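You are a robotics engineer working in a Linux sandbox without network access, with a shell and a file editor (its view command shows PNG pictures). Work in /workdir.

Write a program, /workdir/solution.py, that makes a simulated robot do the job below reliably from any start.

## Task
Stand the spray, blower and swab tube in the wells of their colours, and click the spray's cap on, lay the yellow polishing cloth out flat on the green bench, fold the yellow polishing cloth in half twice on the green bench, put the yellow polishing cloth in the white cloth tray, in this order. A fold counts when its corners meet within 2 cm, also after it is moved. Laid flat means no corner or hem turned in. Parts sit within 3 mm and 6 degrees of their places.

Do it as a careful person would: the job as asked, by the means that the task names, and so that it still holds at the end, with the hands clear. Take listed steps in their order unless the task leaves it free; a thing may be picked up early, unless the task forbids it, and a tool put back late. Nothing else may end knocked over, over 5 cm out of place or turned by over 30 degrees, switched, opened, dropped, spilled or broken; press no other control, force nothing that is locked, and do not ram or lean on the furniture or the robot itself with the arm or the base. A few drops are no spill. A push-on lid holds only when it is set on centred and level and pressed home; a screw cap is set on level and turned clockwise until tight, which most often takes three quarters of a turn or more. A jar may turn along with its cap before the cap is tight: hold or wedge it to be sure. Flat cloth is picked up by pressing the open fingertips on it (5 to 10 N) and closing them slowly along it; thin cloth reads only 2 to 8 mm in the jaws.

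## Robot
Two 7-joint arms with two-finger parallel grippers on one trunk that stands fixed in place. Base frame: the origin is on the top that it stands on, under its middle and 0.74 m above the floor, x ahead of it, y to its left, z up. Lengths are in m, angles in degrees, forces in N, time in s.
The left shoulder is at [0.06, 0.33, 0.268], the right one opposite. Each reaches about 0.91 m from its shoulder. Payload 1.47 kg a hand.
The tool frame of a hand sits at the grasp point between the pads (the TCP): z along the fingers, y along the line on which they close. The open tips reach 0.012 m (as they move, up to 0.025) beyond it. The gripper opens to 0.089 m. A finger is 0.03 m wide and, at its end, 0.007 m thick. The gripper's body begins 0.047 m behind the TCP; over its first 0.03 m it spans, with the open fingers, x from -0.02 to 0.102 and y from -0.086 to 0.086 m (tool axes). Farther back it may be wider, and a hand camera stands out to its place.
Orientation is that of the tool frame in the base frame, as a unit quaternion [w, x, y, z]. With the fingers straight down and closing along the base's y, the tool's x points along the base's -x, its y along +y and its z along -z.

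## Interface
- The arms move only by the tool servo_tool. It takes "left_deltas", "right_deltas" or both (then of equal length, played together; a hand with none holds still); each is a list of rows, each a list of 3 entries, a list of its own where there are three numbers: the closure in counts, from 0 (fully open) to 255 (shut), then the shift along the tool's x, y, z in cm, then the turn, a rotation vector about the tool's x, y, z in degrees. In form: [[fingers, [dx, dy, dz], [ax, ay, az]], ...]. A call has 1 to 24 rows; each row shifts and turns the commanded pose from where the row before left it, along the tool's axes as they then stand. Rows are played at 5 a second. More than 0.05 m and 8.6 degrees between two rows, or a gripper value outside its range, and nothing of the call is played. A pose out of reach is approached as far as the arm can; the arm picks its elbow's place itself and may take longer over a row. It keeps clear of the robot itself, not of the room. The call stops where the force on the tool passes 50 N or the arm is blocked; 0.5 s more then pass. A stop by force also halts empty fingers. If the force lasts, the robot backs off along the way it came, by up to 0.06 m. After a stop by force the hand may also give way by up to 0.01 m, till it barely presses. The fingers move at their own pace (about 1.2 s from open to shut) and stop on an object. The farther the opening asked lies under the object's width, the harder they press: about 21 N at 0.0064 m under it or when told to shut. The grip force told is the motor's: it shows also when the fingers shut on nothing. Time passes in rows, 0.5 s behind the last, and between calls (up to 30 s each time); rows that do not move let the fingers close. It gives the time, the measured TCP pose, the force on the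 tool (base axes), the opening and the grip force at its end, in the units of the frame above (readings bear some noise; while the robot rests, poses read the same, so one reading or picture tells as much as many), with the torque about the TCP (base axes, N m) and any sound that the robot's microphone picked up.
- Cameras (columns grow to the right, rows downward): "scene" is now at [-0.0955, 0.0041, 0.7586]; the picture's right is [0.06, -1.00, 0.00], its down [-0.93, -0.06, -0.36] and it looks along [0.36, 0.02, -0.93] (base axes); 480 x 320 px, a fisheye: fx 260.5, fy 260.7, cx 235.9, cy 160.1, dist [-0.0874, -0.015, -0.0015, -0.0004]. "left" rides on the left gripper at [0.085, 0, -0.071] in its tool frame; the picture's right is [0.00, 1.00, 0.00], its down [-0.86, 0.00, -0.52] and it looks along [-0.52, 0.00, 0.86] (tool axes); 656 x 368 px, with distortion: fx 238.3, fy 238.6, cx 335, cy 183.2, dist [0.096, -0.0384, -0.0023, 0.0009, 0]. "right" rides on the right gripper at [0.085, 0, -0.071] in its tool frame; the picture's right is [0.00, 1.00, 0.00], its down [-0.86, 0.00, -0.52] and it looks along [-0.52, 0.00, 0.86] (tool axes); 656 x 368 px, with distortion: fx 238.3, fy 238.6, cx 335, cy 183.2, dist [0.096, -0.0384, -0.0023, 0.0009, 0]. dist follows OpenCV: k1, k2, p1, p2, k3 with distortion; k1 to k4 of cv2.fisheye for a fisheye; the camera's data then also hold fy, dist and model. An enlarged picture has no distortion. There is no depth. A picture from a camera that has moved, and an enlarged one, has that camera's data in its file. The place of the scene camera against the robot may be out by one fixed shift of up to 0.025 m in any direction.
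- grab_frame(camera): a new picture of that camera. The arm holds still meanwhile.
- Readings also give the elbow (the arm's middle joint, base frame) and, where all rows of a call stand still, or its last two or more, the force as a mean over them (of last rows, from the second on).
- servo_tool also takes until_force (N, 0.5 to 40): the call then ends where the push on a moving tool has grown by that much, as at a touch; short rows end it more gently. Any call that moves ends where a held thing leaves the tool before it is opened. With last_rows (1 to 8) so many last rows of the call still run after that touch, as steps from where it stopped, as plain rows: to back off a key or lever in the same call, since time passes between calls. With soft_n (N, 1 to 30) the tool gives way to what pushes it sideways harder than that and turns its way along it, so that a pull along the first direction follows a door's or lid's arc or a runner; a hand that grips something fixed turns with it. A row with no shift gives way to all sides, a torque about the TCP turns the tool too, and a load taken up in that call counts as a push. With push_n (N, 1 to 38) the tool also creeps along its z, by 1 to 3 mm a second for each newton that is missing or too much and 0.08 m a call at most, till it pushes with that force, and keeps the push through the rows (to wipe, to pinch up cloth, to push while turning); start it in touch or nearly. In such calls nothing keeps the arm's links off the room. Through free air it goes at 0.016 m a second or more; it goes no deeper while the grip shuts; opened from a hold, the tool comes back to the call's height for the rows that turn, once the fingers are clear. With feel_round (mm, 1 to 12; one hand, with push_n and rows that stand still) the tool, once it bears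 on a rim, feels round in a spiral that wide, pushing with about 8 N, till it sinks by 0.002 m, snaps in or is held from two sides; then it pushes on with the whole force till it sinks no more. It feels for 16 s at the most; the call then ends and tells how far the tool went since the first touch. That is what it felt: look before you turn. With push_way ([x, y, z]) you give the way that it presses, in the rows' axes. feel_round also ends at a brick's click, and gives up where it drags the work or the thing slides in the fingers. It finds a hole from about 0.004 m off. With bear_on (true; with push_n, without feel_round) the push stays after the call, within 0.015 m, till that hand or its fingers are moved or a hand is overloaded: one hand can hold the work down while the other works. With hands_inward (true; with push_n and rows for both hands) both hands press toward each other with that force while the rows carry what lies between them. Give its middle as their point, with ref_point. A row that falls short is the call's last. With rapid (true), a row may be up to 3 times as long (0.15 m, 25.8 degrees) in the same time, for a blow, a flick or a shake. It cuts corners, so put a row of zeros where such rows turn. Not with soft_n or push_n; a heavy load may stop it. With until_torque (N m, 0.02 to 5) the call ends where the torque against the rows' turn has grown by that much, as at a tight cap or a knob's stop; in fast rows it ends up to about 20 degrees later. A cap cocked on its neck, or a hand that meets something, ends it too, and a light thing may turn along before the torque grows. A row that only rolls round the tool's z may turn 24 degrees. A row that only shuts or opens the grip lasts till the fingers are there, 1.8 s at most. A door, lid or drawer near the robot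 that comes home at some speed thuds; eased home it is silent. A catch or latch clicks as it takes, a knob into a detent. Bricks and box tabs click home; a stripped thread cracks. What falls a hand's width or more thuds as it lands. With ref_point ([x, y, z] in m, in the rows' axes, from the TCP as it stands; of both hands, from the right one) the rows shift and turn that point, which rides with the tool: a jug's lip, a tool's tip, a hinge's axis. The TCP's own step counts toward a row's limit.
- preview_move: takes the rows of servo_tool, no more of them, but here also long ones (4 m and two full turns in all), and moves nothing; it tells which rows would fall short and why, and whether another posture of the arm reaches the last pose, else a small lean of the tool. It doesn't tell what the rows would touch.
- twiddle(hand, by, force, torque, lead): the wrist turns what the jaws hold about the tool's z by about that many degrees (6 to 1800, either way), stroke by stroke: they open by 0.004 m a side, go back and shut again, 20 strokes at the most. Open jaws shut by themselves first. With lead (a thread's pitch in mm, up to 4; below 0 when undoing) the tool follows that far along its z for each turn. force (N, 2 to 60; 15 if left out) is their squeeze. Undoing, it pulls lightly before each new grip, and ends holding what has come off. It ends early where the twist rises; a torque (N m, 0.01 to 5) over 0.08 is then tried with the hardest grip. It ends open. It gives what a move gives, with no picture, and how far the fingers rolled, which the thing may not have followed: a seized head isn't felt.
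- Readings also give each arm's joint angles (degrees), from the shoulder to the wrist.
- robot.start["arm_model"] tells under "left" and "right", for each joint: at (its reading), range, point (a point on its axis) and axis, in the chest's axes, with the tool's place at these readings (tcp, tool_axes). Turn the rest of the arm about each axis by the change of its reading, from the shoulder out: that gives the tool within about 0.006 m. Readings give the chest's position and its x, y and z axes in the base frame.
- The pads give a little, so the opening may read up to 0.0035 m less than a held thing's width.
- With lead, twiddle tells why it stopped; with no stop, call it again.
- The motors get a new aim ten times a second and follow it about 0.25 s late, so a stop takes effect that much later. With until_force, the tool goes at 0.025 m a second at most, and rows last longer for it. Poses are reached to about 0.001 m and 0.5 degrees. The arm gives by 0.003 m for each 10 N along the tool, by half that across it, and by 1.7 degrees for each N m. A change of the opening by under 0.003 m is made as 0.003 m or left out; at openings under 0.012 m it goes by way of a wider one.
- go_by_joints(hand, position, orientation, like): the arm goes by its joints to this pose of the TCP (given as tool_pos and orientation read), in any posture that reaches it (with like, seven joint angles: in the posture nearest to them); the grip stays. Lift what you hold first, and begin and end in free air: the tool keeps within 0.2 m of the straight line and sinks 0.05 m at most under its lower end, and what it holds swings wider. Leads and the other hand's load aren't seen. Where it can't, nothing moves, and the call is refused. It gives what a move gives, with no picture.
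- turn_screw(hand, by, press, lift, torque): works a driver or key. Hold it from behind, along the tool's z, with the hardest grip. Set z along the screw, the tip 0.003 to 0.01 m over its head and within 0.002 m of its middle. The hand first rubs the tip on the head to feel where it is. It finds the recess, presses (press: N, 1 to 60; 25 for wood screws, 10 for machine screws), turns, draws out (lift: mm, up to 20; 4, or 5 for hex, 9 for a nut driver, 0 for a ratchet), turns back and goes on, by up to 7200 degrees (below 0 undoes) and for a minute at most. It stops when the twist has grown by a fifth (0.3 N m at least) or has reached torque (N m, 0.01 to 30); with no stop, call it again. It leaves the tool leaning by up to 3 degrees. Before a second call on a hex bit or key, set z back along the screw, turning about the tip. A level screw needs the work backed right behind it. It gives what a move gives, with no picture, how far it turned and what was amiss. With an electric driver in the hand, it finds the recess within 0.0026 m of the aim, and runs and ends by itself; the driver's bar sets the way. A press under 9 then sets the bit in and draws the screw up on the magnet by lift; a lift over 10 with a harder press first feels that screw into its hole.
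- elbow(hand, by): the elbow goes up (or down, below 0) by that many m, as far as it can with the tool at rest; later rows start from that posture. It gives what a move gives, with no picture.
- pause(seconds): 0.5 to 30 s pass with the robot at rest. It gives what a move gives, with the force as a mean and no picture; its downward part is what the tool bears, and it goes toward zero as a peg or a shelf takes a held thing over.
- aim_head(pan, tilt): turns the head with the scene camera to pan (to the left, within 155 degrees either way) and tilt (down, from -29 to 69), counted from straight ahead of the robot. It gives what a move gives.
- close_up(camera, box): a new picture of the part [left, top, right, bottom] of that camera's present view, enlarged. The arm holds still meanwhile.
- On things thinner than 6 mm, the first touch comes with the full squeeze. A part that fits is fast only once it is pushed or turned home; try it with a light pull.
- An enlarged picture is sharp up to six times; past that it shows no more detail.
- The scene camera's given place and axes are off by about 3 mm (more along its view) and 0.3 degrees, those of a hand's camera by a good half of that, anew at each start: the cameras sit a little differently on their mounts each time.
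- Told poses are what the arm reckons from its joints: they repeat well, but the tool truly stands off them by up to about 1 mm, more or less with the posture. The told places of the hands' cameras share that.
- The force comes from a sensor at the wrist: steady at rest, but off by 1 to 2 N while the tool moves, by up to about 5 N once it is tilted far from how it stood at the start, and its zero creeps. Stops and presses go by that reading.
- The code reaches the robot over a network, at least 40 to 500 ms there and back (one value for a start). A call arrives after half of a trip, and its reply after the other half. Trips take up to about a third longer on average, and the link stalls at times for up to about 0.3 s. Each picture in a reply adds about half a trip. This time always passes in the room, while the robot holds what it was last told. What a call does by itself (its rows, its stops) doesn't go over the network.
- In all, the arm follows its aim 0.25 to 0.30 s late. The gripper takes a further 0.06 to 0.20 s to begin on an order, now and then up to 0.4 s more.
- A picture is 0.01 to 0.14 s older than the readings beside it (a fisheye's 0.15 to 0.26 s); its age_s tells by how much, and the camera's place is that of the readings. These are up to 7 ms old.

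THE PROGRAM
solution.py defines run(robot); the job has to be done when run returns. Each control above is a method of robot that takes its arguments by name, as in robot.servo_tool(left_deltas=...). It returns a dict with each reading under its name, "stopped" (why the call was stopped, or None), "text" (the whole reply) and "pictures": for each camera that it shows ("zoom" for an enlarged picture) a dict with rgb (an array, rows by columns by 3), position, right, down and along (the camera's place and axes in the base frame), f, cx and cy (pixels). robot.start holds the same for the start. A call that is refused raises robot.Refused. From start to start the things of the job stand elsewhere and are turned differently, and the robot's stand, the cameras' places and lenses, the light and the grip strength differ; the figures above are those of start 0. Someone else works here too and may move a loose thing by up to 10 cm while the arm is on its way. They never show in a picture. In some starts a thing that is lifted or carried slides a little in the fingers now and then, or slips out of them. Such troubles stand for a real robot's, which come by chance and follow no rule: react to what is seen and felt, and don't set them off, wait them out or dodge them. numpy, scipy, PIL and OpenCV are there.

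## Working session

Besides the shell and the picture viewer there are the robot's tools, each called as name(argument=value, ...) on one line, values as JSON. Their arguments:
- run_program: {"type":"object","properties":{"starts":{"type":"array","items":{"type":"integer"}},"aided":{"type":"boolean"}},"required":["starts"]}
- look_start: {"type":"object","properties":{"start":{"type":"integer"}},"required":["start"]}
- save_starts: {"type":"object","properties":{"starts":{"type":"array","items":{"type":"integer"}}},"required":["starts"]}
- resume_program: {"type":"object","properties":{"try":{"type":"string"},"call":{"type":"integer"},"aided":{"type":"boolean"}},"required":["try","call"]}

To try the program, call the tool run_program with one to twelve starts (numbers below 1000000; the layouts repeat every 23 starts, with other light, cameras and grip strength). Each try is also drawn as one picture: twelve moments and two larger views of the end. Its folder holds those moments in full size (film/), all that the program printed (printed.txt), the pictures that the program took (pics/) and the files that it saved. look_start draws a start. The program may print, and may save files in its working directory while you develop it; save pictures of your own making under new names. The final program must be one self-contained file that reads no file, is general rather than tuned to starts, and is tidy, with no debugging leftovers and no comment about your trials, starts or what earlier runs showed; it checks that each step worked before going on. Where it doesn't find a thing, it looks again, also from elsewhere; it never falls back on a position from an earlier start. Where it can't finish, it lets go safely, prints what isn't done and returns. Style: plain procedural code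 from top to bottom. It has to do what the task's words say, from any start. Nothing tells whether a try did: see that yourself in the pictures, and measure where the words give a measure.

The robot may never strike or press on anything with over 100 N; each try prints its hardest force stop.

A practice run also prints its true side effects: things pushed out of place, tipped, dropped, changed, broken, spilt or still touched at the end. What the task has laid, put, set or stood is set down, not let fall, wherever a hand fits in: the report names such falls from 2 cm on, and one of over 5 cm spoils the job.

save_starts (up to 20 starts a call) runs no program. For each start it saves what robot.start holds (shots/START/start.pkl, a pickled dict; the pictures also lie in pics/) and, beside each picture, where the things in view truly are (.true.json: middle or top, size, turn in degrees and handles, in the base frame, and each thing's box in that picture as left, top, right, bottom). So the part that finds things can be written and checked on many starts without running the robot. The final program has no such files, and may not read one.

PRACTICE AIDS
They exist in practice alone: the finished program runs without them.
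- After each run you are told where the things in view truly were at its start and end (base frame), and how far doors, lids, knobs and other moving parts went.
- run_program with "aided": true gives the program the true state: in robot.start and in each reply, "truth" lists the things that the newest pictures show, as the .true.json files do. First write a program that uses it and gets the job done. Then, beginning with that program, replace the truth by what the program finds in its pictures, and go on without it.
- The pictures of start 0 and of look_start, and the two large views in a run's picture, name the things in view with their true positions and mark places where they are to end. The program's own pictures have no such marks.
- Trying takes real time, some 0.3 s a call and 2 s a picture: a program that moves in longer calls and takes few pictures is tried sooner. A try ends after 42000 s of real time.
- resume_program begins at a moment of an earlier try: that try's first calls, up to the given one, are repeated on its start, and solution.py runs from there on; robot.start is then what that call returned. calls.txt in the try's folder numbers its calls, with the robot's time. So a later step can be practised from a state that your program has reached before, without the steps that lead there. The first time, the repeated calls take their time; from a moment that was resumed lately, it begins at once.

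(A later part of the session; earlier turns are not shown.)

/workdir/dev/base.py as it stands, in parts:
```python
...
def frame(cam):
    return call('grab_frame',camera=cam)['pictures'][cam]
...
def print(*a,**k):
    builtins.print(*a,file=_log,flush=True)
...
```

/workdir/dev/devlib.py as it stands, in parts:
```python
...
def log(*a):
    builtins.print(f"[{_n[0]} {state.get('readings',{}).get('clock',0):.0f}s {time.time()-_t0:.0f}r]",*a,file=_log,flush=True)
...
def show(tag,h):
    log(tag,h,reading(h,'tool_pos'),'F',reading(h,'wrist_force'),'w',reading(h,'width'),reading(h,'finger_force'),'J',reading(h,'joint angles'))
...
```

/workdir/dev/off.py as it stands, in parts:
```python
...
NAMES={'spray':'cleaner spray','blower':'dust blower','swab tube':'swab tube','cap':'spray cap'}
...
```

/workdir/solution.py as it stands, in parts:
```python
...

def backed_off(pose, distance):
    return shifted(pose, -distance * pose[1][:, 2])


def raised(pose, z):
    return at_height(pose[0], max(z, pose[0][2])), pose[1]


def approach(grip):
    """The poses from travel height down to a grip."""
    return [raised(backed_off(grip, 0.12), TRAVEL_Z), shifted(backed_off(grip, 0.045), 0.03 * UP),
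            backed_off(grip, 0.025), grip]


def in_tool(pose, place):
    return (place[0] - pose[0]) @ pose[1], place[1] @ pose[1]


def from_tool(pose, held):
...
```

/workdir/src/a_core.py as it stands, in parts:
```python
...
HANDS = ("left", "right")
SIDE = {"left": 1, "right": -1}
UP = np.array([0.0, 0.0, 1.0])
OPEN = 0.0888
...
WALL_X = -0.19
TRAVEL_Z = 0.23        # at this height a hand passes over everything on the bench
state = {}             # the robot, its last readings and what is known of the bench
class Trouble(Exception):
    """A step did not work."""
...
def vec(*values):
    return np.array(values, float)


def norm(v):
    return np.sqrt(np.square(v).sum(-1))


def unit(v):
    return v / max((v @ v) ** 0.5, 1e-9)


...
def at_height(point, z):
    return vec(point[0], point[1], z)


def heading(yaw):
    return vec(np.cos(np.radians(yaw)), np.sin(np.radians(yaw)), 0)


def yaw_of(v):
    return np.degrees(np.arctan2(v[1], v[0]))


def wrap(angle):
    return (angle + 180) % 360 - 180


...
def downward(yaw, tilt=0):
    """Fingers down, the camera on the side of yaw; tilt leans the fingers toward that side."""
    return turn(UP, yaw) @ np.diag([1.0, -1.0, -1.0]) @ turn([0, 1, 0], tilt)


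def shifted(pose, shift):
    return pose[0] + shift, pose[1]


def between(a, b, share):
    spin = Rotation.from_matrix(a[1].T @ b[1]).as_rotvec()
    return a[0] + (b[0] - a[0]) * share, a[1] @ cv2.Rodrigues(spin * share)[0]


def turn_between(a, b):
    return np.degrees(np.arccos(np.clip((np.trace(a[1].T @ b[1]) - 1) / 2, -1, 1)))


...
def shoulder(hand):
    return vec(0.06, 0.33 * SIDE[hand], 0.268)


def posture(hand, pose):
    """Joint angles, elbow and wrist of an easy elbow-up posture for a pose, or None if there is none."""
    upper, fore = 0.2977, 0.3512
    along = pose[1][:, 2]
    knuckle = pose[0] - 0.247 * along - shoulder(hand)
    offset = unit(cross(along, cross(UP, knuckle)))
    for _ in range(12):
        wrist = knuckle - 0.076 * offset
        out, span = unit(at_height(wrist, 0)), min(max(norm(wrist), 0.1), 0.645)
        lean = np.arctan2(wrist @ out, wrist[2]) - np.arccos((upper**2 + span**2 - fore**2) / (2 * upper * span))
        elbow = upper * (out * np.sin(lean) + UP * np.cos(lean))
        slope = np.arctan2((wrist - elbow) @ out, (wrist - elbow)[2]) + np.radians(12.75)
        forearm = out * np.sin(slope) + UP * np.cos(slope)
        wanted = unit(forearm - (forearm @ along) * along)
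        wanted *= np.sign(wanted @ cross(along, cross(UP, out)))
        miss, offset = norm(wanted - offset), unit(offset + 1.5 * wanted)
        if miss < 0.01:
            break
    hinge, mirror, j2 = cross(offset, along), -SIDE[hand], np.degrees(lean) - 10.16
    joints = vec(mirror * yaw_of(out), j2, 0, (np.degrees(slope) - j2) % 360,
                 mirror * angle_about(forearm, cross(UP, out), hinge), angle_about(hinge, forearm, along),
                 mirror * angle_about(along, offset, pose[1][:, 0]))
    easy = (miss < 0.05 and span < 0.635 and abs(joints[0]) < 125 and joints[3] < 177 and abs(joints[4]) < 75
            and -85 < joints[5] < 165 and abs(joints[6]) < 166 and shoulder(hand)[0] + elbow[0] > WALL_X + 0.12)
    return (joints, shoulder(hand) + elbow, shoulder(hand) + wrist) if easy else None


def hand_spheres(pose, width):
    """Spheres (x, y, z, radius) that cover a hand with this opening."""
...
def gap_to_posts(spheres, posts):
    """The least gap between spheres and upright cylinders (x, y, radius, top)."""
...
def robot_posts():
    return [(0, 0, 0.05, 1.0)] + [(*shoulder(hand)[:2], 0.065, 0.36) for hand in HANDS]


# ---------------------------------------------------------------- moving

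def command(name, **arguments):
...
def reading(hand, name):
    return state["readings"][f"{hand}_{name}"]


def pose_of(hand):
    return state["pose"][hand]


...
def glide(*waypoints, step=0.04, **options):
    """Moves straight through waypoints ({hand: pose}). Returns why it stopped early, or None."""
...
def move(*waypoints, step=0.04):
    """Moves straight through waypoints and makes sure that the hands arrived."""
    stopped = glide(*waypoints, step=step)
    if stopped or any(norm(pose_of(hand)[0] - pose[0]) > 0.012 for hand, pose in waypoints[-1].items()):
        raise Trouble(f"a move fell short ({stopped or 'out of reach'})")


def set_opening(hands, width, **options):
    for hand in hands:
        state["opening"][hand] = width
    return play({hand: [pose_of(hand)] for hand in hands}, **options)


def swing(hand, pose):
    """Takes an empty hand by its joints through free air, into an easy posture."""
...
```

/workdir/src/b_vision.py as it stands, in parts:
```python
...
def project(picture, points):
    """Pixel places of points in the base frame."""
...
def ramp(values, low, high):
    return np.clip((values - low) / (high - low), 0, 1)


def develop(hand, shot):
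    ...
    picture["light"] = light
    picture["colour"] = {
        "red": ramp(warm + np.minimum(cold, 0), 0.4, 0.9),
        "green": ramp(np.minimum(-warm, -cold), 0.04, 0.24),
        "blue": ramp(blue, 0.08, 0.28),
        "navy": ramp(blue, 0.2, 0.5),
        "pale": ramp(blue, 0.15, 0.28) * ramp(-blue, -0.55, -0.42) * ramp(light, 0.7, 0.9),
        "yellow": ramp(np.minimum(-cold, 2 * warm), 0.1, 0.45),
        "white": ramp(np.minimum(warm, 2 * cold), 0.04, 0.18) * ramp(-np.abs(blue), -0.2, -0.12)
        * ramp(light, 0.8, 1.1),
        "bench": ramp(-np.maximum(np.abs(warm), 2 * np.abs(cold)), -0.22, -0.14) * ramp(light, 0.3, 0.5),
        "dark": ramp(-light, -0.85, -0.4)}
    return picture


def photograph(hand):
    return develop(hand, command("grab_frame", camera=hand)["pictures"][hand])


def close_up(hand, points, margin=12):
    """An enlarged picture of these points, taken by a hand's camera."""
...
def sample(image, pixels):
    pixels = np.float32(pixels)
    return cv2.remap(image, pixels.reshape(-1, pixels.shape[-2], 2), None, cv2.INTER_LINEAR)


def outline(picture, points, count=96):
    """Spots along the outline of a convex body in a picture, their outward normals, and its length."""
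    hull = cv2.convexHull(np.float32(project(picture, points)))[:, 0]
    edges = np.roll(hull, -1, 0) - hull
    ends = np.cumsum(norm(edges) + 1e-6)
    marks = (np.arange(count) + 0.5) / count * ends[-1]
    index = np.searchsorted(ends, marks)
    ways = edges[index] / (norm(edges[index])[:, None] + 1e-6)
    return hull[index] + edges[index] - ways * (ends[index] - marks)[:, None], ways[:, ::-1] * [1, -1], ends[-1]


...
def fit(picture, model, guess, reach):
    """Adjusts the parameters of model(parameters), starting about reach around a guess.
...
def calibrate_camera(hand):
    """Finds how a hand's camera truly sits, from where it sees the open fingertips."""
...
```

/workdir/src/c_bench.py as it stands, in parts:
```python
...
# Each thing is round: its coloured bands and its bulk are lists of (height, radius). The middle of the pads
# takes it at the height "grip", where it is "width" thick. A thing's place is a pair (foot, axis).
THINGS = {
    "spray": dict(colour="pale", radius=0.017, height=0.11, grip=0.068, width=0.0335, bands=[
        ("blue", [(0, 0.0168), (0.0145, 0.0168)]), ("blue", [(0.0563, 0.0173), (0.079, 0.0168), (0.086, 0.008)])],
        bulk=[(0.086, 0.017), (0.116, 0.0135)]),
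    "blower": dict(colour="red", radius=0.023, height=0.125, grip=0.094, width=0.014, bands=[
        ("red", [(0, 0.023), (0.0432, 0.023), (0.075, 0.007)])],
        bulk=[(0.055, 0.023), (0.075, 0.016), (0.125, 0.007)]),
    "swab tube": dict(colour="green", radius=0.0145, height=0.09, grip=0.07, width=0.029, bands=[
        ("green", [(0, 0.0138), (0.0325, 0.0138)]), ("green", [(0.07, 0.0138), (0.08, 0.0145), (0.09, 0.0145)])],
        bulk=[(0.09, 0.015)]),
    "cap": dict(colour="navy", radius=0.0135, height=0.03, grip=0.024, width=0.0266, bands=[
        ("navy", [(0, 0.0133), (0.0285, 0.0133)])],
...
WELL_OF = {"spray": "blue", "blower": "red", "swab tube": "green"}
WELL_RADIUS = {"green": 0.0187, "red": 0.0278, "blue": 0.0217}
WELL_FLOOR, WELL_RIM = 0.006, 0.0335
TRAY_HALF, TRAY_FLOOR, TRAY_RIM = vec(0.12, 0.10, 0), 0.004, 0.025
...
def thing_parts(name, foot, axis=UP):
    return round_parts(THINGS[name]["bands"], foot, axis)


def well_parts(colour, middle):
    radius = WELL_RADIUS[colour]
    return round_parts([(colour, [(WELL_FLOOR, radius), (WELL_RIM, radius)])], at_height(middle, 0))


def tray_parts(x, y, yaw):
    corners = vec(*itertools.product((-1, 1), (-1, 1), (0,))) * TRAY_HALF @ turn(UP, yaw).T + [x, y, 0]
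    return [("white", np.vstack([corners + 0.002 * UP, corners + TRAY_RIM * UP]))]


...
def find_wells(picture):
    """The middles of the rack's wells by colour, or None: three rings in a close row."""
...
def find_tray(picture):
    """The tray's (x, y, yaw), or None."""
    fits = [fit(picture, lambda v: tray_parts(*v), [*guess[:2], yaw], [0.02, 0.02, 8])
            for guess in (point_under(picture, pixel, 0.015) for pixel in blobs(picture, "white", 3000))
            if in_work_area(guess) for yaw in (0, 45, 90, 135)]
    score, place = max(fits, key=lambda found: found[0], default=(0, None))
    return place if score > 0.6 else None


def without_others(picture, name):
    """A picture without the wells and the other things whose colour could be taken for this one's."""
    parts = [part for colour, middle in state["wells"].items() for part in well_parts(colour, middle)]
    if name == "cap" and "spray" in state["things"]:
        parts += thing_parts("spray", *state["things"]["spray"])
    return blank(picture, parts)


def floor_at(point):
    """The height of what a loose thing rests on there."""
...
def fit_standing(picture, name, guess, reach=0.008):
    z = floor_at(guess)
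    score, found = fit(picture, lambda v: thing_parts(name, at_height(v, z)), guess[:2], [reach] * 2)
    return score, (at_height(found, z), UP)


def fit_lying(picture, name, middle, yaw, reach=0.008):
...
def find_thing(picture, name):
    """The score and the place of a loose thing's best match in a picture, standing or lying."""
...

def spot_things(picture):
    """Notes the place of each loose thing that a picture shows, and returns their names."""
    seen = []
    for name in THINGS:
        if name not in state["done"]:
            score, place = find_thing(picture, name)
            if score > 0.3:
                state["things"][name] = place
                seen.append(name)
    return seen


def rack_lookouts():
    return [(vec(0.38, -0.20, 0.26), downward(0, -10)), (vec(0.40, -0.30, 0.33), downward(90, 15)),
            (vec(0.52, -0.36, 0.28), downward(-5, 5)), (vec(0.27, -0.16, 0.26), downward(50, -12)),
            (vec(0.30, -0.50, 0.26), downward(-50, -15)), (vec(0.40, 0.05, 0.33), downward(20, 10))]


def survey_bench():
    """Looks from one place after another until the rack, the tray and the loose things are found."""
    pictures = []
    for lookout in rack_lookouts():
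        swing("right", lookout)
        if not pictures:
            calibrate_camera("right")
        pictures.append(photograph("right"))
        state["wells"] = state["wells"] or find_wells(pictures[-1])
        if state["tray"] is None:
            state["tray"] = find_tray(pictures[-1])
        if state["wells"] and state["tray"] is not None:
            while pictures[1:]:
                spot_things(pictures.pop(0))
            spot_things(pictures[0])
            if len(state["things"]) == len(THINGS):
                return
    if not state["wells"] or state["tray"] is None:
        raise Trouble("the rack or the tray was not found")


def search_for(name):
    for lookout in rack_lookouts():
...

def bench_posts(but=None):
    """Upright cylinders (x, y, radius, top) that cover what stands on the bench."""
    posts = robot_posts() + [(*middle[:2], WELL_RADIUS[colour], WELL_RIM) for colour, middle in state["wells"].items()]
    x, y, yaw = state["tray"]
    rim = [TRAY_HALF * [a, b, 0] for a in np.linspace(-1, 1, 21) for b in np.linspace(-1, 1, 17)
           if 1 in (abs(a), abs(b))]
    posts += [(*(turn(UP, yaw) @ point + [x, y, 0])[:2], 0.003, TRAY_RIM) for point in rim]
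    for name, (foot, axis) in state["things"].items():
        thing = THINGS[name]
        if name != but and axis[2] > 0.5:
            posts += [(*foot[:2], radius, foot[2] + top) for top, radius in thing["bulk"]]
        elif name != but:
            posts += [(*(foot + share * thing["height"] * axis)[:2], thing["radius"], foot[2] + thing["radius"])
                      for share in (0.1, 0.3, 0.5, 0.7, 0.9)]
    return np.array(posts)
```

View /tmp/m.png

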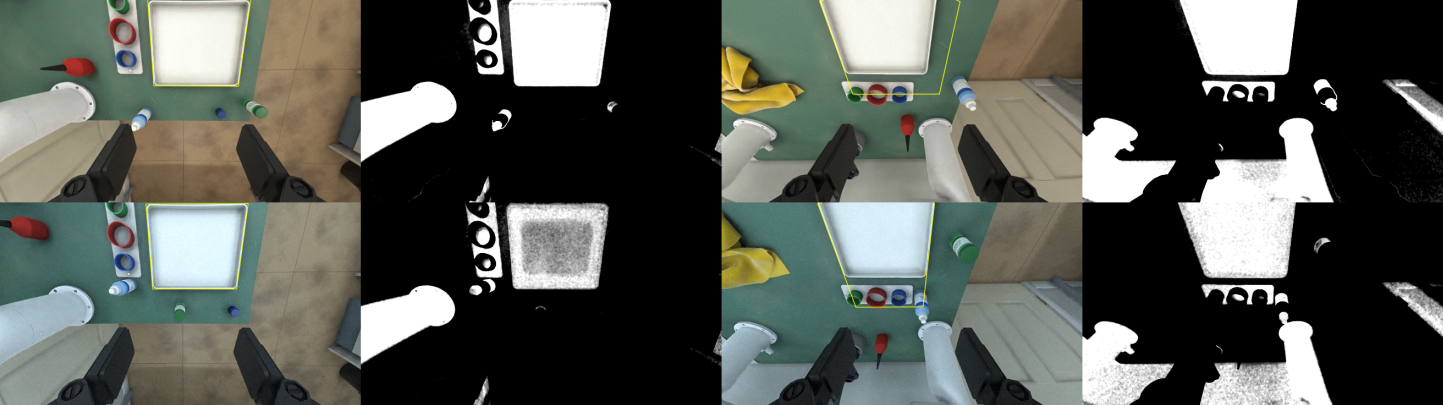

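```bash
cd /workdir; cp -r src /tmp/src_old; python3 - <<'E'
import re
def sub(f,a,b):
    s=open(f).read(); assert a in s,(f,a); open(f,'w').write(s.replace(a,b))
sub('src/a_core.py','WALL_X + 0.12)','WALL_X + 0.135)')
sub('src/b_vision.py','''        "white": ramp(np.minimum(warm, 2 * cold), 0.04, 0.18) * ramp(-np.abs(blue), -0.2, -0.12)
        * ramp(light, 0.8, 1.1),''','''        "white": ramp(warm, 0.04, 0.16) * ramp(-np.abs(blue), -0.3, -0.2) * ramp(light, 0.8, 1.1),''')
sub('src/b_vision.py','''def outline(picture''','''def in_view(picture, points):
    pixels = project(picture, points)
    return np.all((pixels > 2) & (pixels < vec(*picture["rgb"].shape[1::-1]) - 4), -1)


def bench_grid(cell):
    """The points of a map of the bench's top; rows run along x, columns along y."""
    x, y = np.mgrid[WALL_X:0.8:cell, -0.7:0.7:cell]
    return np.stack([x, y, 0 * x], -1)


def outline(picture''')
s=open('src/c_bench.py').read()
s=s.replace('''# takes it at the height "grip", where it is "width" thick. A thing's place is a pair (foot, axis).''','''# takes it at "grip" (height, thickness) where it stands, else at "waist". A thing's place is a pair (foot, axis).''')
s=s.replace('grip=0.068, width=0.0335,','grip=(0.068, 0.0335), waist=(0.062, 0.0335),')
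s=s.replace('grip=0.094, width=0.014,','grip=(0.094, 0.014), waist=(0.03, 0.046),')
s=s.replace('grip=0.07, width=0.029,','grip=(0.07, 0.029), waist=(0.055, 0.028),')
s=s.replace('grip=0.024, width=0.0266,','grip=(0.024, 0.0266), waist=(0.024, 0.0266),')
s=s.replace('WELL_FLOOR, WELL_RIM = 0.006','WELL_FLOOR, WELL_RIM = 0.005')
s=s.replace('''    return place if score > 0.6 else None
''','''    return place if score > 0.55 and in_view(picture, tray_parts(*place)[0][1]).all() else None
''')
i=s.index('def spot_things'); j=s.index('def bench_posts')
s=s[:i]+'''def spot_things(picture):
    """Notes the place of each loose thing that a picture shows, and returns their names."""
    seen = []
    for name in THINGS:
        if name not in state["done"]:
            score, place = find_thing(picture, name)
            if score > 0.3:
                state["things"][name] = place
                seen.append(name)
    return seen


def lookouts():
    return [("right", (vec(0.38, -0.27, 0.33), downward(90, 20))), ("right", (vec(0.38, -0.20, 0.26), downward(0, -10))),
            ("right", (vec(0.52, -0.36, 0.28), downward(-5, 5))), ("right", (vec(0.29, -0.14, 0.26), downward(50, -12))),
            ("right", (vec(0.30, -0.52, 0.26), downward(-50, -15))), ("right", (vec(0.45, -0.02, 0.33), downward(20, 15))),
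            ("left", (vec(0.42, 0.20, 0.36), downward(0, 15))), ("left", (vec(0.29, 0.14, 0.26), downward(-50, -12)))]


def parking(hand):
    return vec(0.36, 0.52 * SIDE[hand], 0.27), downward(30 * SIDE[hand], -5)


def rise(hand):
    """Takes a hand up to travel height."""
    pose = pose_of(hand)
    if pose[0][2] < TRAVEL_Z - 0.01:
        if abs(reading(hand, "joint angles")[2]) > 10:
            command("elbow", hand=hand, by=0.1)
        glide(*({hand: step} for step in approach(hand, pose)[2::-1]))


def send_alone(hand, pose):
    """Takes an empty hand to a pose in free air, with the other hand out of its way."""
    other = HANDS[hand == "left"]
    if pose_of(other)[0][1] * SIDE[other] < 0.4:
        rise(other)
        swing(other, parking(other))
    rise(hand)
    swing(hand, pose)


def look_from(hand, pose):
    """Takes a picture from a pose, and notes where it shows the bench's top."""
    state["opening"][hand] = OPEN
    send_alone(hand, pose)
    if reading(hand, "width") < OPEN - 0.003:
        set_opening([hand], OPEN)
    if hand not in state["mount"]:
        calibrate_camera(hand)
    picture = photograph(hand)
    state["bench"] = state["bench"] | (sample(picture["colour"]["bench"], project(picture, bench_grid(0.005))) > 0.5)
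    return picture


def survey_bench():
    """Looks from one place after another until the rack, the tray and the loose things are found."""
    pictures = []
    for lookout in lookouts():
        pictures.append(look_from(*lookout))
        state["wells"] = state["wells"] or find_wells(pictures[-1])
        if state["tray"] is None:
            state["tray"] = find_tray(pictures[-1])
        while pictures and state["wells"] and state["tray"] is not None:
            spot_things(pictures.pop(0))
        if len(state["things"]) == len(THINGS):
            break
    if pictures:
        raise Trouble("the rack or the tray was not found")
    picture = look_from("right", (state["wells"]["red"] + [0.1, 0, 0.225], downward(10, -12)))
    rings = [points for colour, middle in state["wells"].items() for _, points in well_parts(colour, middle)]
    state["wells"] = find_wells(close_up("right", rings, 20)) or find_wells(picture) or state["wells"]


def search_for(name):
    for lookout in lookouts():
        if name in spot_things(look_from(*lookout)):
            return
    raise Trouble(f"the {name} was not found")


'''+s[j:]
open('src/c_bench.py','w').write(s)
s=open('src/a_core.py').read()
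s=s.replace('''# ---------------------------------------------------------------- moving
''','''def backed_off(pose, distance):
    return shifted(pose, -distance * pose[1][:, 2])


def raised(pose, z):
    return at_height(pose[0], max(z, pose[0][2])), pose[1]


def approach(hand, pose):
    """The poses from travel height down to a pose. The first one keeps the arm from folding back to the wall."""
    top = raised(backed_off(pose, 0.1), TRAVEL_Z)
    wrist = at_height(backed_off(top, 0.247)[0] - shoulder(hand), 0)
    return [shifted(top, max(0.3 - norm(wrist), 0) * unit(wrist)), shifted(backed_off(pose, 0.045), 0.03 * UP),
            backed_off(pose, 0.025), pose]


# ---------------------------------------------------------------- moving
''')
open('src/a_core.py','w').write(s)
E
cat > src/d_items.py <<'E'


# ---------------------------------------------------------------- standing things in the rack

PAD = 0.01             # from the TCP to the middle of the pads
CAP_SEAT = 0.086       # the height of the cap's foot on the spray
HOVER = 0.022          # how high a carried thing passes over its goal


def clearance(hand, poses, width, posts, load=()):
    """The least gap on the way through poses, below 0 where it is out of easy reach.

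    load is a list of spheres (x, y, z, radius) in the tool frame."""
    least, before = 1.0, None
    way = [between(a, b, share) for a, b in zip(poses, poses[1:])
           for share in np.arange(0, 1, 1 / (1 + int(max(norm(b[0] - a[0]) / 0.025, turn_between(a, b) / 12))))]
    for pose in poses[-1:] + way[::-1]:
        easy = posture(hand, pose)
        if easy is None or least <= 0 or (before is not None and np.abs(easy[0] - before).max() > 45):
            return -1.0
        spheres = hand_spheres(pose, width)
        carried = [(*(pose[0] + pose[1] @ sphere[:3]), sphere[3]) for sphere in load]
        least = min(least, gap_to_posts(np.vstack([spheres, *carried]), posts),
                    (spheres[:, 2] - spheres[:, 3] + 0.015 * (spheres[:, 3] < 0.01)).min(),
                    gap_to_posts(vec([*easy[2], 0.055]), robot_posts()))
        before = easy[0]
    return least


def grip_of(name, place):
    return THINGS[name]["grip" if place[1][2] > 0.5 else "waist"]


def yaws_for(place):
    """The hand's yaws that suit a standing or a lying thing."""
    return range(-180, 180, 15) if abs(place[1][2]) > 0.5 else [yaw_of(place[1]), yaw_of(-place[1])]


def grip_pose(name, place, yaw, tilt):
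    axes = downward(yaw, tilt)
    pads = place[0] + grip_of(name, place)[0] * place[1]
    lowest = 0.0165 * np.cos(np.radians(tilt)) + 0.015 * abs(np.sin(np.radians(tilt)))
    pads[2] = max(pads[2], floor_at(pads) + lowest + 0.002)
    return pads - PAD * axes[:, 2], axes


def in_tool(pose, place):
    return (place[0] - pose[0]) @ pose[1], place[1] @ pose[1]


def set_pose(held, place, yaw):
    """The hand's pose that puts a held thing (its place in the tool frame) in a place."""
    tilt = np.arctan2(held[1][0], -held[1][2]) - np.arctan2(place[1] @ heading(yaw), place[1][2])
    axes = downward(yaw, np.degrees(tilt))
    return place[0] - axes @ held[0], axes


def load_spheres(name, held):
    thing = THINGS[name]
    heights = np.arange(0.008, thing["height"], 0.012)
    radii = [next(radius for top, radius in thing["bulk"] if top >= height) for height in heights]
    return [(*(held[0] + max(height, 0.7 * radius) * held[1]), radius) for height, radius in zip(heights, radii)]


def home_of(name):
    if name == "cap":
        return state["things"]["spray"][0] + CAP_SEAT * UP, UP
    return state["wells"][WELL_OF[name]], UP


def spare_spots(posts):
    """Free spots on the bench, the handiest first."""
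    room = cv2.distanceTransform(np.uint8(state["bench"]), cv2.DIST_L2, 5) * 0.005
    spots = bench_grid(0.005)[::6, ::6][room[::6, ::6] > 0.04]
    gaps = [min(gap_to_posts(vec([*spot, 0]), posts), 0.09) for spot in spots]
    order = np.argsort([abs(norm((spot - shoulder("right"))[:2]) - 0.48) + 0.2 * abs(spot[1] + 0.25) - 4 * gap
                        for spot, gap in zip(spots, gaps)])
    return [spots[k] for k in order if gaps[k] > 0.04]


def carry_route(hand, name, grip, goal, held, width, posts):
    """The lowest clear way from a grip to a pose just over the goal's rim, or None."""
    foot = goal[0] + goal[1] @ held[0]
    rim = WELL_FLOOR + THINGS["spray"]["height"] if foot[2] > CAP_SEAT else WELL_RIM
    over = shifted(goal, max(rim + HOVER - foot[2], HOVER) * UP)
    for lift in (0.0, 0.025, 0.05, 0.09, 0.12):
        z = goal[0][2] - foot[2] + WELL_RIM + HOVER + lift
        first, last = raised(shifted(grip, 0.03 * UP), z), raised(over, z)
        for bow in (0, 0.05, 0.1):
            middle = raised(between(first, last, 0.5), last[0][2] - 0.03)
            route = [first, shifted(middle, bow * unit(at_height(middle[0] - shoulder(hand), 0))), last, over]
            if clearance(hand, route, width, posts, load_spheres(name, held)) > 0.008:
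                return route
    return None


def plan_transfer(hand, name, goals):
    """The easiest way to take a thing to one of some places, or None."""
    place, posts = state["things"][name], bench_posts(but=name)
    width = grip_of(name, place)[1]
    choices = []

    def cost(pose, opening):
        gap = clearance(hand, approach(hand, pose), opening, posts)
        if gap < 0.003:
            return np.inf
        joints = posture(hand, pose)[0]
        return max(0.02 - gap, 0) / 0.008 + (joints[4] / 60) ** 2 + (joints[6] / 130) ** 2 + ramp(joints[3], 160, 177)

    for tilt in (0, -10, -20, -30, -40, -48, 12) if place[1][2] > 0.5 else (0, -20, -30, -36, 30, 45, 55, 62):
        if len(choices) > 20 and choices[20][0] < abs(tilt) / 25 + 0.5:
            continue
        puts = {}
        for yaw in yaws_for(place):
            grip = grip_pose(name, place, yaw, tilt)
            held, first = in_tool(grip, place), cost(grip, width + 0.026)
            kind = tuple(np.round(held[1], 2))
            if first < np.inf and kind not in puts and clearance(hand, [grip], 1e-3, [], ()) > 0:
                puts[kind] = [(cost(set_pose(held, goal, to), width + 0.014), goal, to)
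                              for goal in goals for to in yaws_for(goal)]
            choices += [(abs(tilt) / 25 + first + second + abs(wrap(yaw - to)) / 180, yaw, tilt, goal, to)
                        for second, goal, to in puts.get(kind, []) if first + second < np.inf]
        choices.sort(key=lambda choice: choice[0])
    for _, yaw, tilt, goal, to in choices[:60]:
        grip = grip_pose(name, place, yaw, tilt)
        held = in_tool(grip, place)
        if carry_route(hand, name, grip, set_pose(held, goal, to), held, width, posts):
            return dict(hand=hand, yaw=yaw, tilt=tilt, goal=goal, goal_yaw=to)
    return None


def choose_transfer(name):
    """Plans the way home for a thing; failing that, to stand it on a spare spot or to lay it there more handily."""
    axis, thing = state["things"][name][1], THINGS[name]
    if axis[2] > 0.5:
        for hand in HANDS[::-1]:
            plan = plan_transfer(hand, name, [home_of(name)])
            if plan:
                return dict(plan, home=True)
    spots = spare_spots(bench_posts(but=name))[:24:4]
    ways = [(spot, -heading(yaw_of(spot - shoulder("right")) + yaw)) for spot in spots for yaw in (0, -25, 25)]
    lying = [(spot - way * thing["height"] / 2 + thing["radius"] * UP, way) for spot, way in ways]
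    for goals in ([(spot, UP) for spot in spots], lying):
        for hand in HANDS[::-1]:
            plan = plan_transfer(hand, name, goals)
            if plan:
                return dict(plan, home=False)
    raise Trouble(f"there is no room to grip the {name}")


def thing_points(name, place):
    return np.vstack([points for _, points in thing_parts(name, *place)])


def refine_place(hand, name, place):
    """A thing's place as an enlarged picture shows it, or None if it is not there."""
    picture = without_others(close_up(hand, thing_points(name, place)), name)
    if abs(place[1][2]) > 0.5:
        score, found = fit_standing(picture, name, place[0], 0.003)
    else:
        score, found = fit_lying(picture, name, place[0] + place[1] * THINGS[name]["height"] / 2, yaw_of(place[1]), 0.003)
    return found if score > 0.3 and norm(found[0] - place[0]) < 0.008 else None


def pick_up(name, plan):
    """Grips a thing, looking at it again on the way. Returns the grip's pose, or None if the thing is not as planned."""
    hand, place = plan["hand"], state["things"][name]
    width = grip_of(name, place)[1]
    way = approach(hand, grip_pose(name, place, plan["yaw"], plan["tilt"]))
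    send_alone(hand, way[0])
    if hand not in state["mount"]:
        look_from(hand, way[0])
    state["opening"][hand] = width + 0.026
    for pose in way[:2]:
        move({hand: pose})
        if name not in spot_things(photograph(hand)) and pose is way[1]:
            del state["things"][name]
            return None
        now = state["things"][name]
        if (norm(now[0] - place[0]) > 0.012 or now[1] @ place[1] < 0.98
                or clearance(hand, way, width + 0.026, bench_posts(but=name)) < 0):
            return None
    place = refine_place(hand, name, now)
    if place is None:
        return None
    yaw = min(yaws_for(place), key=lambda yaw: abs(wrap(yaw - plan["yaw"])))
    state["things"][name], way = place, approach(hand, grip_pose(name, place, yaw, plan["tilt"]))
    move({hand: way[2]}, step=0.02)
    if glide({hand: way[3]}, step=0.005, until_force=5):
        return None
    set_opening([hand], 0)
    return way[3] if abs(reading(hand, "width") - width) < 0.007 else None


def press_down(hand, force, rows=3, **options):
    """Presses straight down with a hand. Returns the robot's reply."""
    closure = int(round(255 * (1 - state["opening"][hand] / OPEN)))
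    return command("servo_tool", **{f"{hand}_deltas": [[closure, [0, 0, 0], [0, 0, 0]]] * rows}, push_n=force,
                   push_way=(-UP @ pose_of(hand)[1]).tolist(), **options)


def lower_to(hand, pose):
    """Lowers the held thing till it touches. Returns how far over the pose that was."""
    if not glide({hand: shifted(pose, 0.006 * UP)}, step=0.005, until_force=4):
        glide({hand: shifted(pose, -0.004 * UP)}, step=0.0015, until_force=4)
    return pose_of(hand)[0][2] - pose[0][2]


def transfer(name, plan):
    """Takes a thing to the place of a plan. Returns whether it was set down there."""
    hand, grip = plan["hand"], pick_up(name, plan)
    place = state["things"].get(name)
    route = None
    if grip:
        held, width = in_tool(grip, place), grip_of(name, place)[1]
        goal = set_pose(held, plan["goal"], plan["goal_yaw"])
        route = carry_route(hand, name, grip, goal, held, width, bench_posts(but=name))
    if route is None:
        set_opening([hand], max(reading(hand, "width") + 0.014, state["opening"][hand]) if grip else 0.06)
        return False
    del state["things"][name]
    stopped = glide({hand: route[0]}, step=0.015) or glide(*({hand: pose} for pose in route[1:]), step=0.025)
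    if reading(hand, "width") < width / 2:
        return False
    if not stopped:
        if name == "cap" and plan["home"]:
            spray = state["things"]["spray"]
            picture = close_up(hand, thing_points("spray", spray))
            score, found = fit_standing(picture, "spray", spray[0], 0.002)
            if score > 0.2 and norm(found[0] - spray[0]) < 0.004:
                goal = shifted(goal, found[0] - spray[0])
            move({hand: shifted(goal, (route[-1][0][2] - goal[0][2]) * UP)})
        short = lower_to(hand, goal)
        if plan["home"] and name == "cap":
            r = press_down(hand, 36, feel_round=3); log(r['text'][-600:], list(r)[-8:]); show('pressed', hand); log('over goal', pose_of(hand)[0] - goal[0])
            short = pose_of(hand)[0][2] - goal[0][2]
        elif plan["home"] and short > 0.01:
            r = press_down(hand, 8, feel_round=8); log(r['text'][-400:])
            short = lower_to(hand, shifted(goal, at_height(pose_of(hand)[0] - goal[0], 0)))
        stopped = plan["home"] and short > (0.004 if name == "cap" else 0.015)
    if stopped and reading(hand, "width") > width / 2:
        glide(*({hand: pose} for pose in route[::-1]), step=0.025)
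        lower_to(hand, grip)
    set_opening([hand], width + 0.014)
    state["things"][name] = place if stopped else plan["goal"]
    return not stopped


def is_home(hand, name):
    """Whether a thing is seen standing in its place."""
    home = home_of(name)
    picture = close_up(hand, thing_points(name, home), 25)
    score, found = fit(picture, lambda v: thing_parts(name, home[0] + [*v, 0]), [0, 0], [0.002] * 2)
    log('is_home', name, score, found)
    if score < 0.2 or norm(found) > 0.005:
        return False
    state["things"][name] = home[0] + [*found, 0], UP
    return True


def put_home(name):
    for _ in range(10):
        if name not in state["things"]:
            search_for(name)
        plan = choose_transfer(name)
        hand, there = plan["hand"], transfer(name, plan)
        if there:
            move(*({hand: pose} for pose in approach(hand, pose_of(hand))[2:0:-1]))
            if plan["home"] and is_home(hand, name):
                state["done"].append(name)
                return
            if plan["home"] or name not in spot_things(photograph(hand)):
                del state["things"][name]
    raise Trouble(f"the {name} could not be put in its place")
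E
cat > /tmp/a.py <<'E'
exec(open('/workdir/dev/off.py').read())
for h,p in lookouts()+[(h,parking(h)) for h in HANDS]:
    e=posture(h,p); print(h,p[0],None if e is None else (e[0].round(0),e[1].round(2)))
for x in (0.19,0.24):
  for y in (-0.136,-0.236):
    print(posture('right',(vec(x,y,0.005)+[0.1,0,0.225],downward(10,-12))))
E
python3 /tmp/a.py; ls shots | head -30 | tr '\n' ' '; cat shots/5/pics/*scene.true.json | head -c 1500
```

```text
right [ 0.38 -0.27  0.33] (array([ -4., -31.,   0., 131.,  20.,  82., -97.]), array([-0.05, -0.32,  0.55]))
right [ 0.38 -0.2   0.26] (array([ 20., -17.,   0., 128.,   3.,  79.,  19.]), array([ 0.02, -0.34,  0.56]))
right [ 0.52 -0.36  0.28] (array([ -4.,  -7.,   0., 117.,  -0.,  65.,   1.]), array([ 0.08, -0.33,  0.57]))
right [ 0.29 -0.14  0.26] (array([ 41., -25.,   0., 134.,  -2.,  83.,  -9.]), array([ 0.  , -0.38,  0.56]))
right [ 0.3  -0.52  0.26] (array([-40., -20.,   0., 130.,   2.,  85.,   9.]), array([ 0.02, -0.3 ,  0.56]))
right [ 0.45 -0.02  0.33] (array([ 41.,  -8.,   0., 113.,  -6.,  61.,  23.]), array([ 0.07, -0.32,  0.57]))
left [0.42 0.2  0.36] (array([ 23., -30.,   0., 127.,  -6.,  69.,  25.]), array([-0.03,  0.37,  0.55]))
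left [0.29 0.14 0.26] (array([ 41., -25.,   0., 134.,  -2.,  83.,  -9.]), array([0.  , 0.38, 0.56]))
left [0.36 0.52 0.27] (array([-32., -19.,   0., 129.,  -0.,  76.,  -2.]), array([0.02, 0.3 , 0.56]))
right [ 0.36 -0.52  0.27] (array([-32., -19.,   0., 129.,  -0.,  76.,  -2.]), array([ 0.02, -0.3 ,  0.56]))
(array([ 36.085 , -24.225 ,   0.    , 138.6067,   5.3666,  76.4842,  24.446 ]), array([ 0.0015, -0.3726,  0.5568]), array([ 0.2795, -0.17  ,  0.486 ]))
None
(array([ 31.7058, -15.7719,   0.    , 131.3313,   4.5229,  75.6553,  20.2629]), array([ 0.0352, -0.3453,  0.5643]), array([ 0.3266, -0.1653,  0.4864]))
(array([ 17.2929, -24.2352,   0.    , 138.3958,   1.5197,  77.7494,   6.9381]), array([-0.0091, -0.3515,  0.5568]), array([ 0.3196, -0.2492,  0.4873]))
0 1 10 11 12 13 14 15 16 17 18 19 2 20 21 22 3 4 5 6 7 8 9 {"time_s": 0.0, "things": [{"name": "cleaner spray", "centre": [0.353, -0.315, 0.055], "size": [0.034, 0.034, 0.11], "yaw": 83.0, "tilt": 0, "foot_top_z": [0.0, 0.11], "box": [346, 165, 364, 186]}, {"name": "dust blower", "centre": [0.189, -0.307, 0.063], "size": [0.046, 0.046, 0.125], "yaw": 161.0, "tilt": 0, "foot_top_z": [0.0, 0.125], "box": [339, 213, 362, 233]}, {"name": "swab tube", "centre": [0.276, -0.327, 0.045], "size": [0.03, 0.03, 0.09], "yaw": -108.0, "tilt": 0, "foot_top_z": [0.0, 0.09], "box": [349, 187, 368, 207]}, {"name": "spray cap", "centre": [0.097, -0.135, 0.015], "size": [0.027, 0.027, 0.03], "yaw": -118.0, "tilt": 0, "foot_top_z": [0.0, 0.03], "box": [288, 239, 299, 249]}, {"name": "yellow polishing cloth", "centre": [0.328, 0.218, 0.021], "corners": [[0.43, 0.197, 0.02], [0.334, 0.319, 0.001], [0.237, 0.236, 0.003], [0.266, 0.115, 0.01]], "top_z": 0.063, "own_corners": [[0.364, 0.17, 0.001], [0.43, 0.197, 0.02], [0.275, 0.28, 0.003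], [0.276, 0.119, 0.001]], "lies_open": 0.22, "box": [174, 131, 229, 179]}, {"name": "green bench", "top": [0.21, 0.05, 0.0], "size": [0.86, 0.78], "yaw": 90.0}, {"name": "white cloth tray", "top": [0.43, -0.17, 0.004], "size": [0.192, 0.232], "yaw": 90.0}, {"name": "white cloth tray", "centre": [0.43, -0.17, 0.013], "size": [0.2, 0.24, 0.025], "yaw": 90.0, "tilt": 0, "foot_top_z": [0.0, 0.025], "box": [285, 120, 343, 190]}]}
```

```bash
cd /workdir; python3 - <<'E'
def sub(f,a,b):
    s=open(f).read(); assert a in s,(f,a); open(f,'w').write(s.replace(a,b))
sub('src/c_bench.py','''    picture = look_from("right", (state["wells"]["red"] + [0.1, 0, 0.225], downward(10, -12)))
''','''    bearing = yaw_of(state["wells"]["red"] - shoulder("right"))
    over = at_height(state["wells"]["red"], TRAVEL_Z), downward(bearing, -15)
    picture = look_from("right", approach("right", shifted(over, 0.1 * heading(bearing) - 0.1 * UP))[0])
''')
sub('src/c_bench.py','vec(0.38, -0.27, 0.33), downward(90, 20)','vec(0.40, -0.27, 0.33), downward(90, 20)')
E
cat > /tmp/a.py <<'E'
exec(open('/workdir/dev/off.py').read())
import json
def setup(s):
    T={t['name']+('T' if 'top' in t else ''):t for t in json.load(open(glob.glob(f'shots/{s}/pics/*scene.true.json')[0]))['things']}
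    c=vec(*T['green benchT']['top']); tray=c+[0.22,-0.22,0]
    state['tray']=vec(tray[0],tray[1],0); state['wells']={k:tray+[-0.189,d,WELL_FLOOR] for k,d in (('green',.095),('red',.034),('blue',-.029))}
    state['things']={n:(at_height(T[N]['centre'],0),UP) for n,N in NAMES.items() if N in T}
    g=bench_grid(0.005); state['bench']=(abs(g[...,0]-c[0])<0.39)&(abs(g[...,1]-c[1])<0.43)&(norm(g-vec(*T['yellow polishing cloth']['centre']))>0.15)
    return c
def solve(n):
    out=[]
    for k in range(5):
        try: p=choose_transfer(n)
        except Trouble: return out+['FAIL']
        out.append((p['hand'][0],round(p['yaw']),p['tilt'],round(p['goal_yaw']))+(() if p['home'] else (p['goal'][0][:2].round(2).tolist(),'up' if p['goal'][1][2]>.5 else 'lie')))
        state['things'][n]=p['goal']
        if p['home']: return out
    return out+['LOOP']
if sys.argv[1]=='std':
  for s in range(23):
    setup(s); t=time.time(); print(s,[solve(n) for n in THINGS if n in state['things']],round(time.time()-t))
    b=yaw_of(state["wells"]["red"] - shoulder("right")); over = at_height(state["wells"]["red"], TRAVEL_Z), downward(b, -15)
    assert posture('right',approach("right", shifted(over, 0.1 * heading(b) - 0.1 * UP))[0])
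else:
  rng=np.random.default_rng(int(sys.argv[2]))
  for k in range(24):
    s=rng.integers(23); c=setup(s); n=list(THINGS)[k%4]
    if len(state['things'])<4: continue
    for m in list(THINGS)[:k%4]: state['things'][m]=home_of(m)
    th=THINGS[n]
    while 1:
        mid=state['things'][n][0]*1+[*rng.normal(0,.06,2),0]; u=heading(rng.uniform(0,360)); mid[2]=floor_at(mid)+th['radius']
        sp=np.array([[*(mid+u*a*th['height']),th['radius']] for a in (-.4,-.2,0,.2,.4)])
        if gap_to_posts(sp,bench_posts(but=n))>0 and mid[1]>c[1]-.41 and mid[0]<c[0]+.37: break
    state['things'][n]=(mid-u*th['height']/2,u)
    if n=='cap' and k%8==7: state['things'][n]=(at_height(mid,.03),-UP)
    t=time.time(); print(s,n,mid[:2].round(2),round(yaw_of(u)),'gap',round(gap_to_posts(sp,bench_posts(but=n)),3),solve(n),round(time.time()-t),flush=True)
E
python3 /tmp/a.py std > /tmp/o1 & python3 /tmp/a.py lie 0 > /tmp/o2; wait; cat /tmp/o1 /tmp/o2 | tr -d "'" | sed 's/, /,/g'
```

```text
0 [[(l,-15,-10,-15)],[(r,45,0,45)],[(r,45,0,75)],[(r,0,-20,0)]] 5
1 [[(r,15,-20,15)],[(r,60,-40,60)],[(r,45,0,75)],[(r,45,-10,45)]] 1
2 [[(r,-15,-30,-15)],[(r,15,-20,15)],[(r,45,-10,75)],[(r,60,-30,60)]] 1
3 [[(r,15,-20,15)],[(r,45,-10,60)],[(r,45,-10,75)],[(r,-30,-40,-30)]] 2
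4 [[(r,0,-30,0)],[(r,45,-10,60)],[(l,-105,0,-105)],[(r,75,-20,45)]] 4
5 [[(r,30,-10,30)],[(r,15,-40,15)],[(r,15,-20,75)],[(r,60,-20,60)]] 1
19 spray [ 0.09 -0.12] 6 gap 0.062 [(r,6,-20,-90,[0.47,-0.16],up),(r,30,-10,30)] 1
14 blower [ 0.4  -0.41] -23 gap 0.002 [FAIL] 0
18 cap [ 0.22 -0.42] 152 gap 0.074 [(r,-28,-30,7,[0.48,-0.07],lie),(l,-173,-36,-165,[0.38,0.02],up),(r,30,-30,30)] 4
9 spray [ 0.15 -0.37] -126 gap 0.012 [FAIL] 0
0 blower [ 0.31 -0.34] 49 gap 0.011 [(r,49,-30,-60,[0.41,0.05],up),(r,60,0,60)] 1
13 swab tube [ 0.51 -0.35] 175 gap 0.011 [FAIL] 0
20 blower [ 0.4 -0.4] 71 gap 0.009 [(r,71,-30,150,[0.44,0.02],up),(r,60,-10,60)] 3
21 swab tube [ 0.51 -0.38] -118 gap 0.012 [(r,-118,-20,-60,[0.44,0.02],up),(r,75,-10,75)] 4
2 cap [ 0.16 -0.09] 131 gap 0.041 [(r,131,0,171,[0.45,-0.22],lie),(l,171,-30,-45,[0.41,-0.01],up),(r,30,-20,30)] 3
14 spray [ 0.13 -0.17] 159 gap 0.025 [(l,-21,0,15,[0.49,0.0],lie),(r,-165,-20,-165,[0.08,0.14],up),(r,45,-20,45)] 5
2 blower [ 0.23 -0.34] -25 gap 0.026 [(r,-25,-36,-75,[0.41,-0.01],up),(r,60,-10,60)] 1
15 swab tube [ 0.46 -0.37] 131 gap 0.005 [(r,-49,0,-9,[0.48,-0.23],lie),(r,171,-20,150,[0.41,-0.01],up),(r,75,-10,75)] 3
0 cap [ 0.31 -0.33] 99 gap 0.027 [(r,105,55,75,[0.35,0.03],lie),(l,-105,-30,-150,[0.41,0.05],up),(r,45,-10,45)] 6
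21 spray [ 0.28 -0.37] -49 gap 0.021 [(r,-49,-20,-60,[0.44,0.02],up),(r,30,-20,30)] 2
9 swab tube [ 0.29 -0.41] 111 gap 0.037 [(r,-69,-20,17,[0.45,0.0],lie),(r,-163,-20,165,[0.35,-0.01],up),(r,75,-10,75)] 2
1 cap [ 0.57 -0.29] -43 gap 0.0 [(r,-43,-30,-60,[0.38,0.02],up),(r,45,-10,45)] 2
18 blower [ 0.52 -0.4 ] 180 gap 0.007 [FAIL] 0
12 swab tube [ 0.36 -0.32] 23 gap 0.017 [FAIL] 0
17 cap [ 0.4 -0.4] -31 gap 0.058 [(r,120,62,67,[0.42,0.0],lie),(l,-113,-30,-45,[0.41,-0.01],up),(r,30,-20,30)] 7Traceback (most recent call last):
  File "/tmp/a.py", line 21, in <module>
    setup(s); t=time.time(); print(s,[solve(n) for n in THINGS if n in state['things']],round(time.time()-t))
                                      ~~~~~^^^
  File "/tmp/a.py", line 13, in solve
    try: p=choose_transfer(n)
           ~~~~~~~~~~~~~~~^^^
  File "/workdir/src/d_items.py", line 137, in choose_transfer
    plan = plan_transfer(hand, name, [home_of(name)])
                                      ~~~~~~~^^^^^^
  File "/workdir/src/d_items.py", line 67, in home_of
    return state["things"]["spray"][0] + CAP_SEAT * UP, UP
           ~~~~~~~~~~~~~~~^^^^^^^^^
KeyError: 'spray'
```

```bash
cd /workdir; python3 - <<'E'
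s=open('src/d_items.py').read()
i=s.index('def choose_transfer'); j=s.index('def thing_points')
s=s[:i]+'''def choose_transfer(name):
    """Plans the way home for a thing; failing that, to stand it on a spare spot or to lay it there more handily."""
    thing, standing = THINGS[name], state["things"][name][1][2] > 0.5
    spots = spare_spots(bench_posts(but=name))[:24:4]
    upright = [(spot, UP) for spot in spots]
    ways = [(spot, -heading(yaw_of(spot - shoulder("right")) + yaw)) for spot in spots for yaw in (0, -25, 25)]
    lying = [(spot - way * thing["height"] / 2 + thing["radius"] * UP, way) for spot, way in ways]
    for hand in HANDS[::-1]:
        for goals in ([home_of(name)], upright) if standing else (upright, lying):
            plan = plan_transfer(hand, name, goals)
            if plan:
                return dict(plan, home=standing and goals is not upright)
    raise Trouble(f"there is no room to grip the {name}")


'''+s[j:]
s=s.replace(' and clearance(hand, [grip], 1e-3, [], ()) > 0:',':')
open('src/d_items.py','w').write(s)
s=open('/tmp/a.py').read()
s=s.replace("for t in json.load(open(glob.glob(f'shots/{s}/pics/*scene.true.json')[0]))['things']}","for f in glob.glob(f'shots/{s}/pics/*.true.json') for t in json.load(open(f))['things']}")
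s=s.replace("for n in THINGS if n in state['things']]","for n in THINGS if n in state['things'] and (n!='cap' or 'spray' in state['things'])]")
s+='''
if sys.argv[1]=='dbg':
  setup(0); pl=state['things']['spray']
  for tilt in (-20,-30,-40,-48):
    g=grip_pose('spray',pl,15,tilt); W=approach('right',g)
    print(tilt,[(None if (e:=posture('right',w)) is None else e[1][0].round(3), gap_to_posts(hand_spheres(w,.06),bench_posts('spray')).round(3)) for w in W])
'''
s=s.replace("else:\n  rng","elif sys.argv[1]=='lie':\n  rng")
open('/tmp/a.py','w').write(s)
E
python3 /tmp/a.py dbg;  python3 /tmp/a.py std | tr -d "'" | sed 's/, /,/g'
```

```text
-20 [(np.float64(-0.055), np.float64(0.114)), (None, np.float64(0.051)), (None, np.float64(0.045)), (None, np.float64(0.036))]
-30 [(np.float64(-0.038), np.float64(0.101)), (np.float64(-0.038), np.float64(0.065)), (np.float64(-0.017), np.float64(0.051)), (np.float64(-0.012), np.float64(0.043))]
-40 [(np.float64(0.025), np.float64(0.111)), (np.float64(0.03), np.float64(0.052)), (np.float64(0.051), np.float64(0.047)), (np.float64(0.053), np.float64(0.033))]
-48 [(np.float64(0.072), np.float64(0.1)), (np.float64(0.081), np.float64(0.049)), (np.float64(0.101), np.float64(0.032)), (np.float64(0.101), np.float64(0.015))]
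0 [[(l,-15,-10,-15)],[(r,45,0,45)],[(r,45,0,75)],[(r,0,-20,0)]] 11
1 [[(r,15,-20,15)],[(r,60,-40,60)],[(r,45,0,75)],[(r,45,-10,45)]] 1
2 [[(r,-15,-30,-15)],[(r,15,-20,15)],[(r,45,-10,75)],[(r,60,-30,60)]] 1
3 [[(r,15,-20,15)],[(r,45,-10,60)],[(r,45,-10,75)],[(r,-30,-40,-30)]] 2
4 [[(r,0,-30,0)],[(r,45,-10,60)],[(r,-60,-48,30,[0.11,0.11],up),(r,75,-10,75)],[(r,75,-20,45)]] 4
5 [[(r,30,-10,30)],[(r,15,-40,15)],[(r,15,-20,75)],[(r,60,-20,60)]] 1
6 [[(r,30,-10,30)],[(r,45,-10,75)]] 0
7 [[(r,0,-30,15)],[(r,15,-30,15)],[(r,30,-20,75)],[(r,-60,-40,-15)]] 2
8 [[(r,30,-30,30)],[(r,45,-10,60)],[(r,45,0,75)],[(r,90,-30,90)]] 1
9 [[(r,60,-40,60)],[(r,45,-20,60)],[(r,0,-20,75)],[(r,135,-30,60)]] 1
10 [[(r,15,-20,15)],[(r,45,-10,60)],[(r,45,-10,75)],[(r,15,-20,15)]] 1
11 [[(r,45,-30,45)],[(r,45,-10,60)],[(r,60,-10,75)],[(r,-15,-30,-15)]] 1
12 [[(r,30,-20,30)],[(r,15,-48,15)],[(r,45,0,75)],[(r,45,-10,45)]] 1
13 [[(r,45,-30,45)],[(r,0,-20,0,[0.41,-0.01],up),(r,60,-10,60)],[(r,45,-10,75)],[(r,15,-20,15)]] 5
14 [[(r,45,-30,45)],[(r,60,-10,60)],[(r,0,-20,75)],[(r,75,-20,45)]] 1
15 [[(r,30,-20,30)],[(r,15,-20,15)],[(r,60,-10,75)],[(r,105,-20,45)]] 1
16 [[(r,30,-10,30)],[(r,60,-10,75)]] 0
17 [[(r,60,-40,60)],[(r,45,-10,60)],[(r,15,-40,75)],[(r,0,-20,15)]] 1
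18 [[(r,0,-40,0)],[(r,15,-20,15)],[(r,45,-20,75)],[(r,-15,-30,-15)]] 1
19 [[(r,75,-30,75)],[(r,60,-10,60)],[(r,45,0,75)],[(r,0,-40,0)]] 3
20 [[(r,15,-20,15)],[(r,45,-10,60)],[(r,0,-20,75)],[(r,-90,-20,15)]] 2
21 [[(r,15,-20,15)],[(r,60,-30,60)],[(r,45,-10,75)],[(r,-15,-30,-15)]] 1
22 [[(r,15,-20,15)],[(r,45,-10,60)],[(r,105,-40,90)],[(r,60,-20,45)]] 2
```

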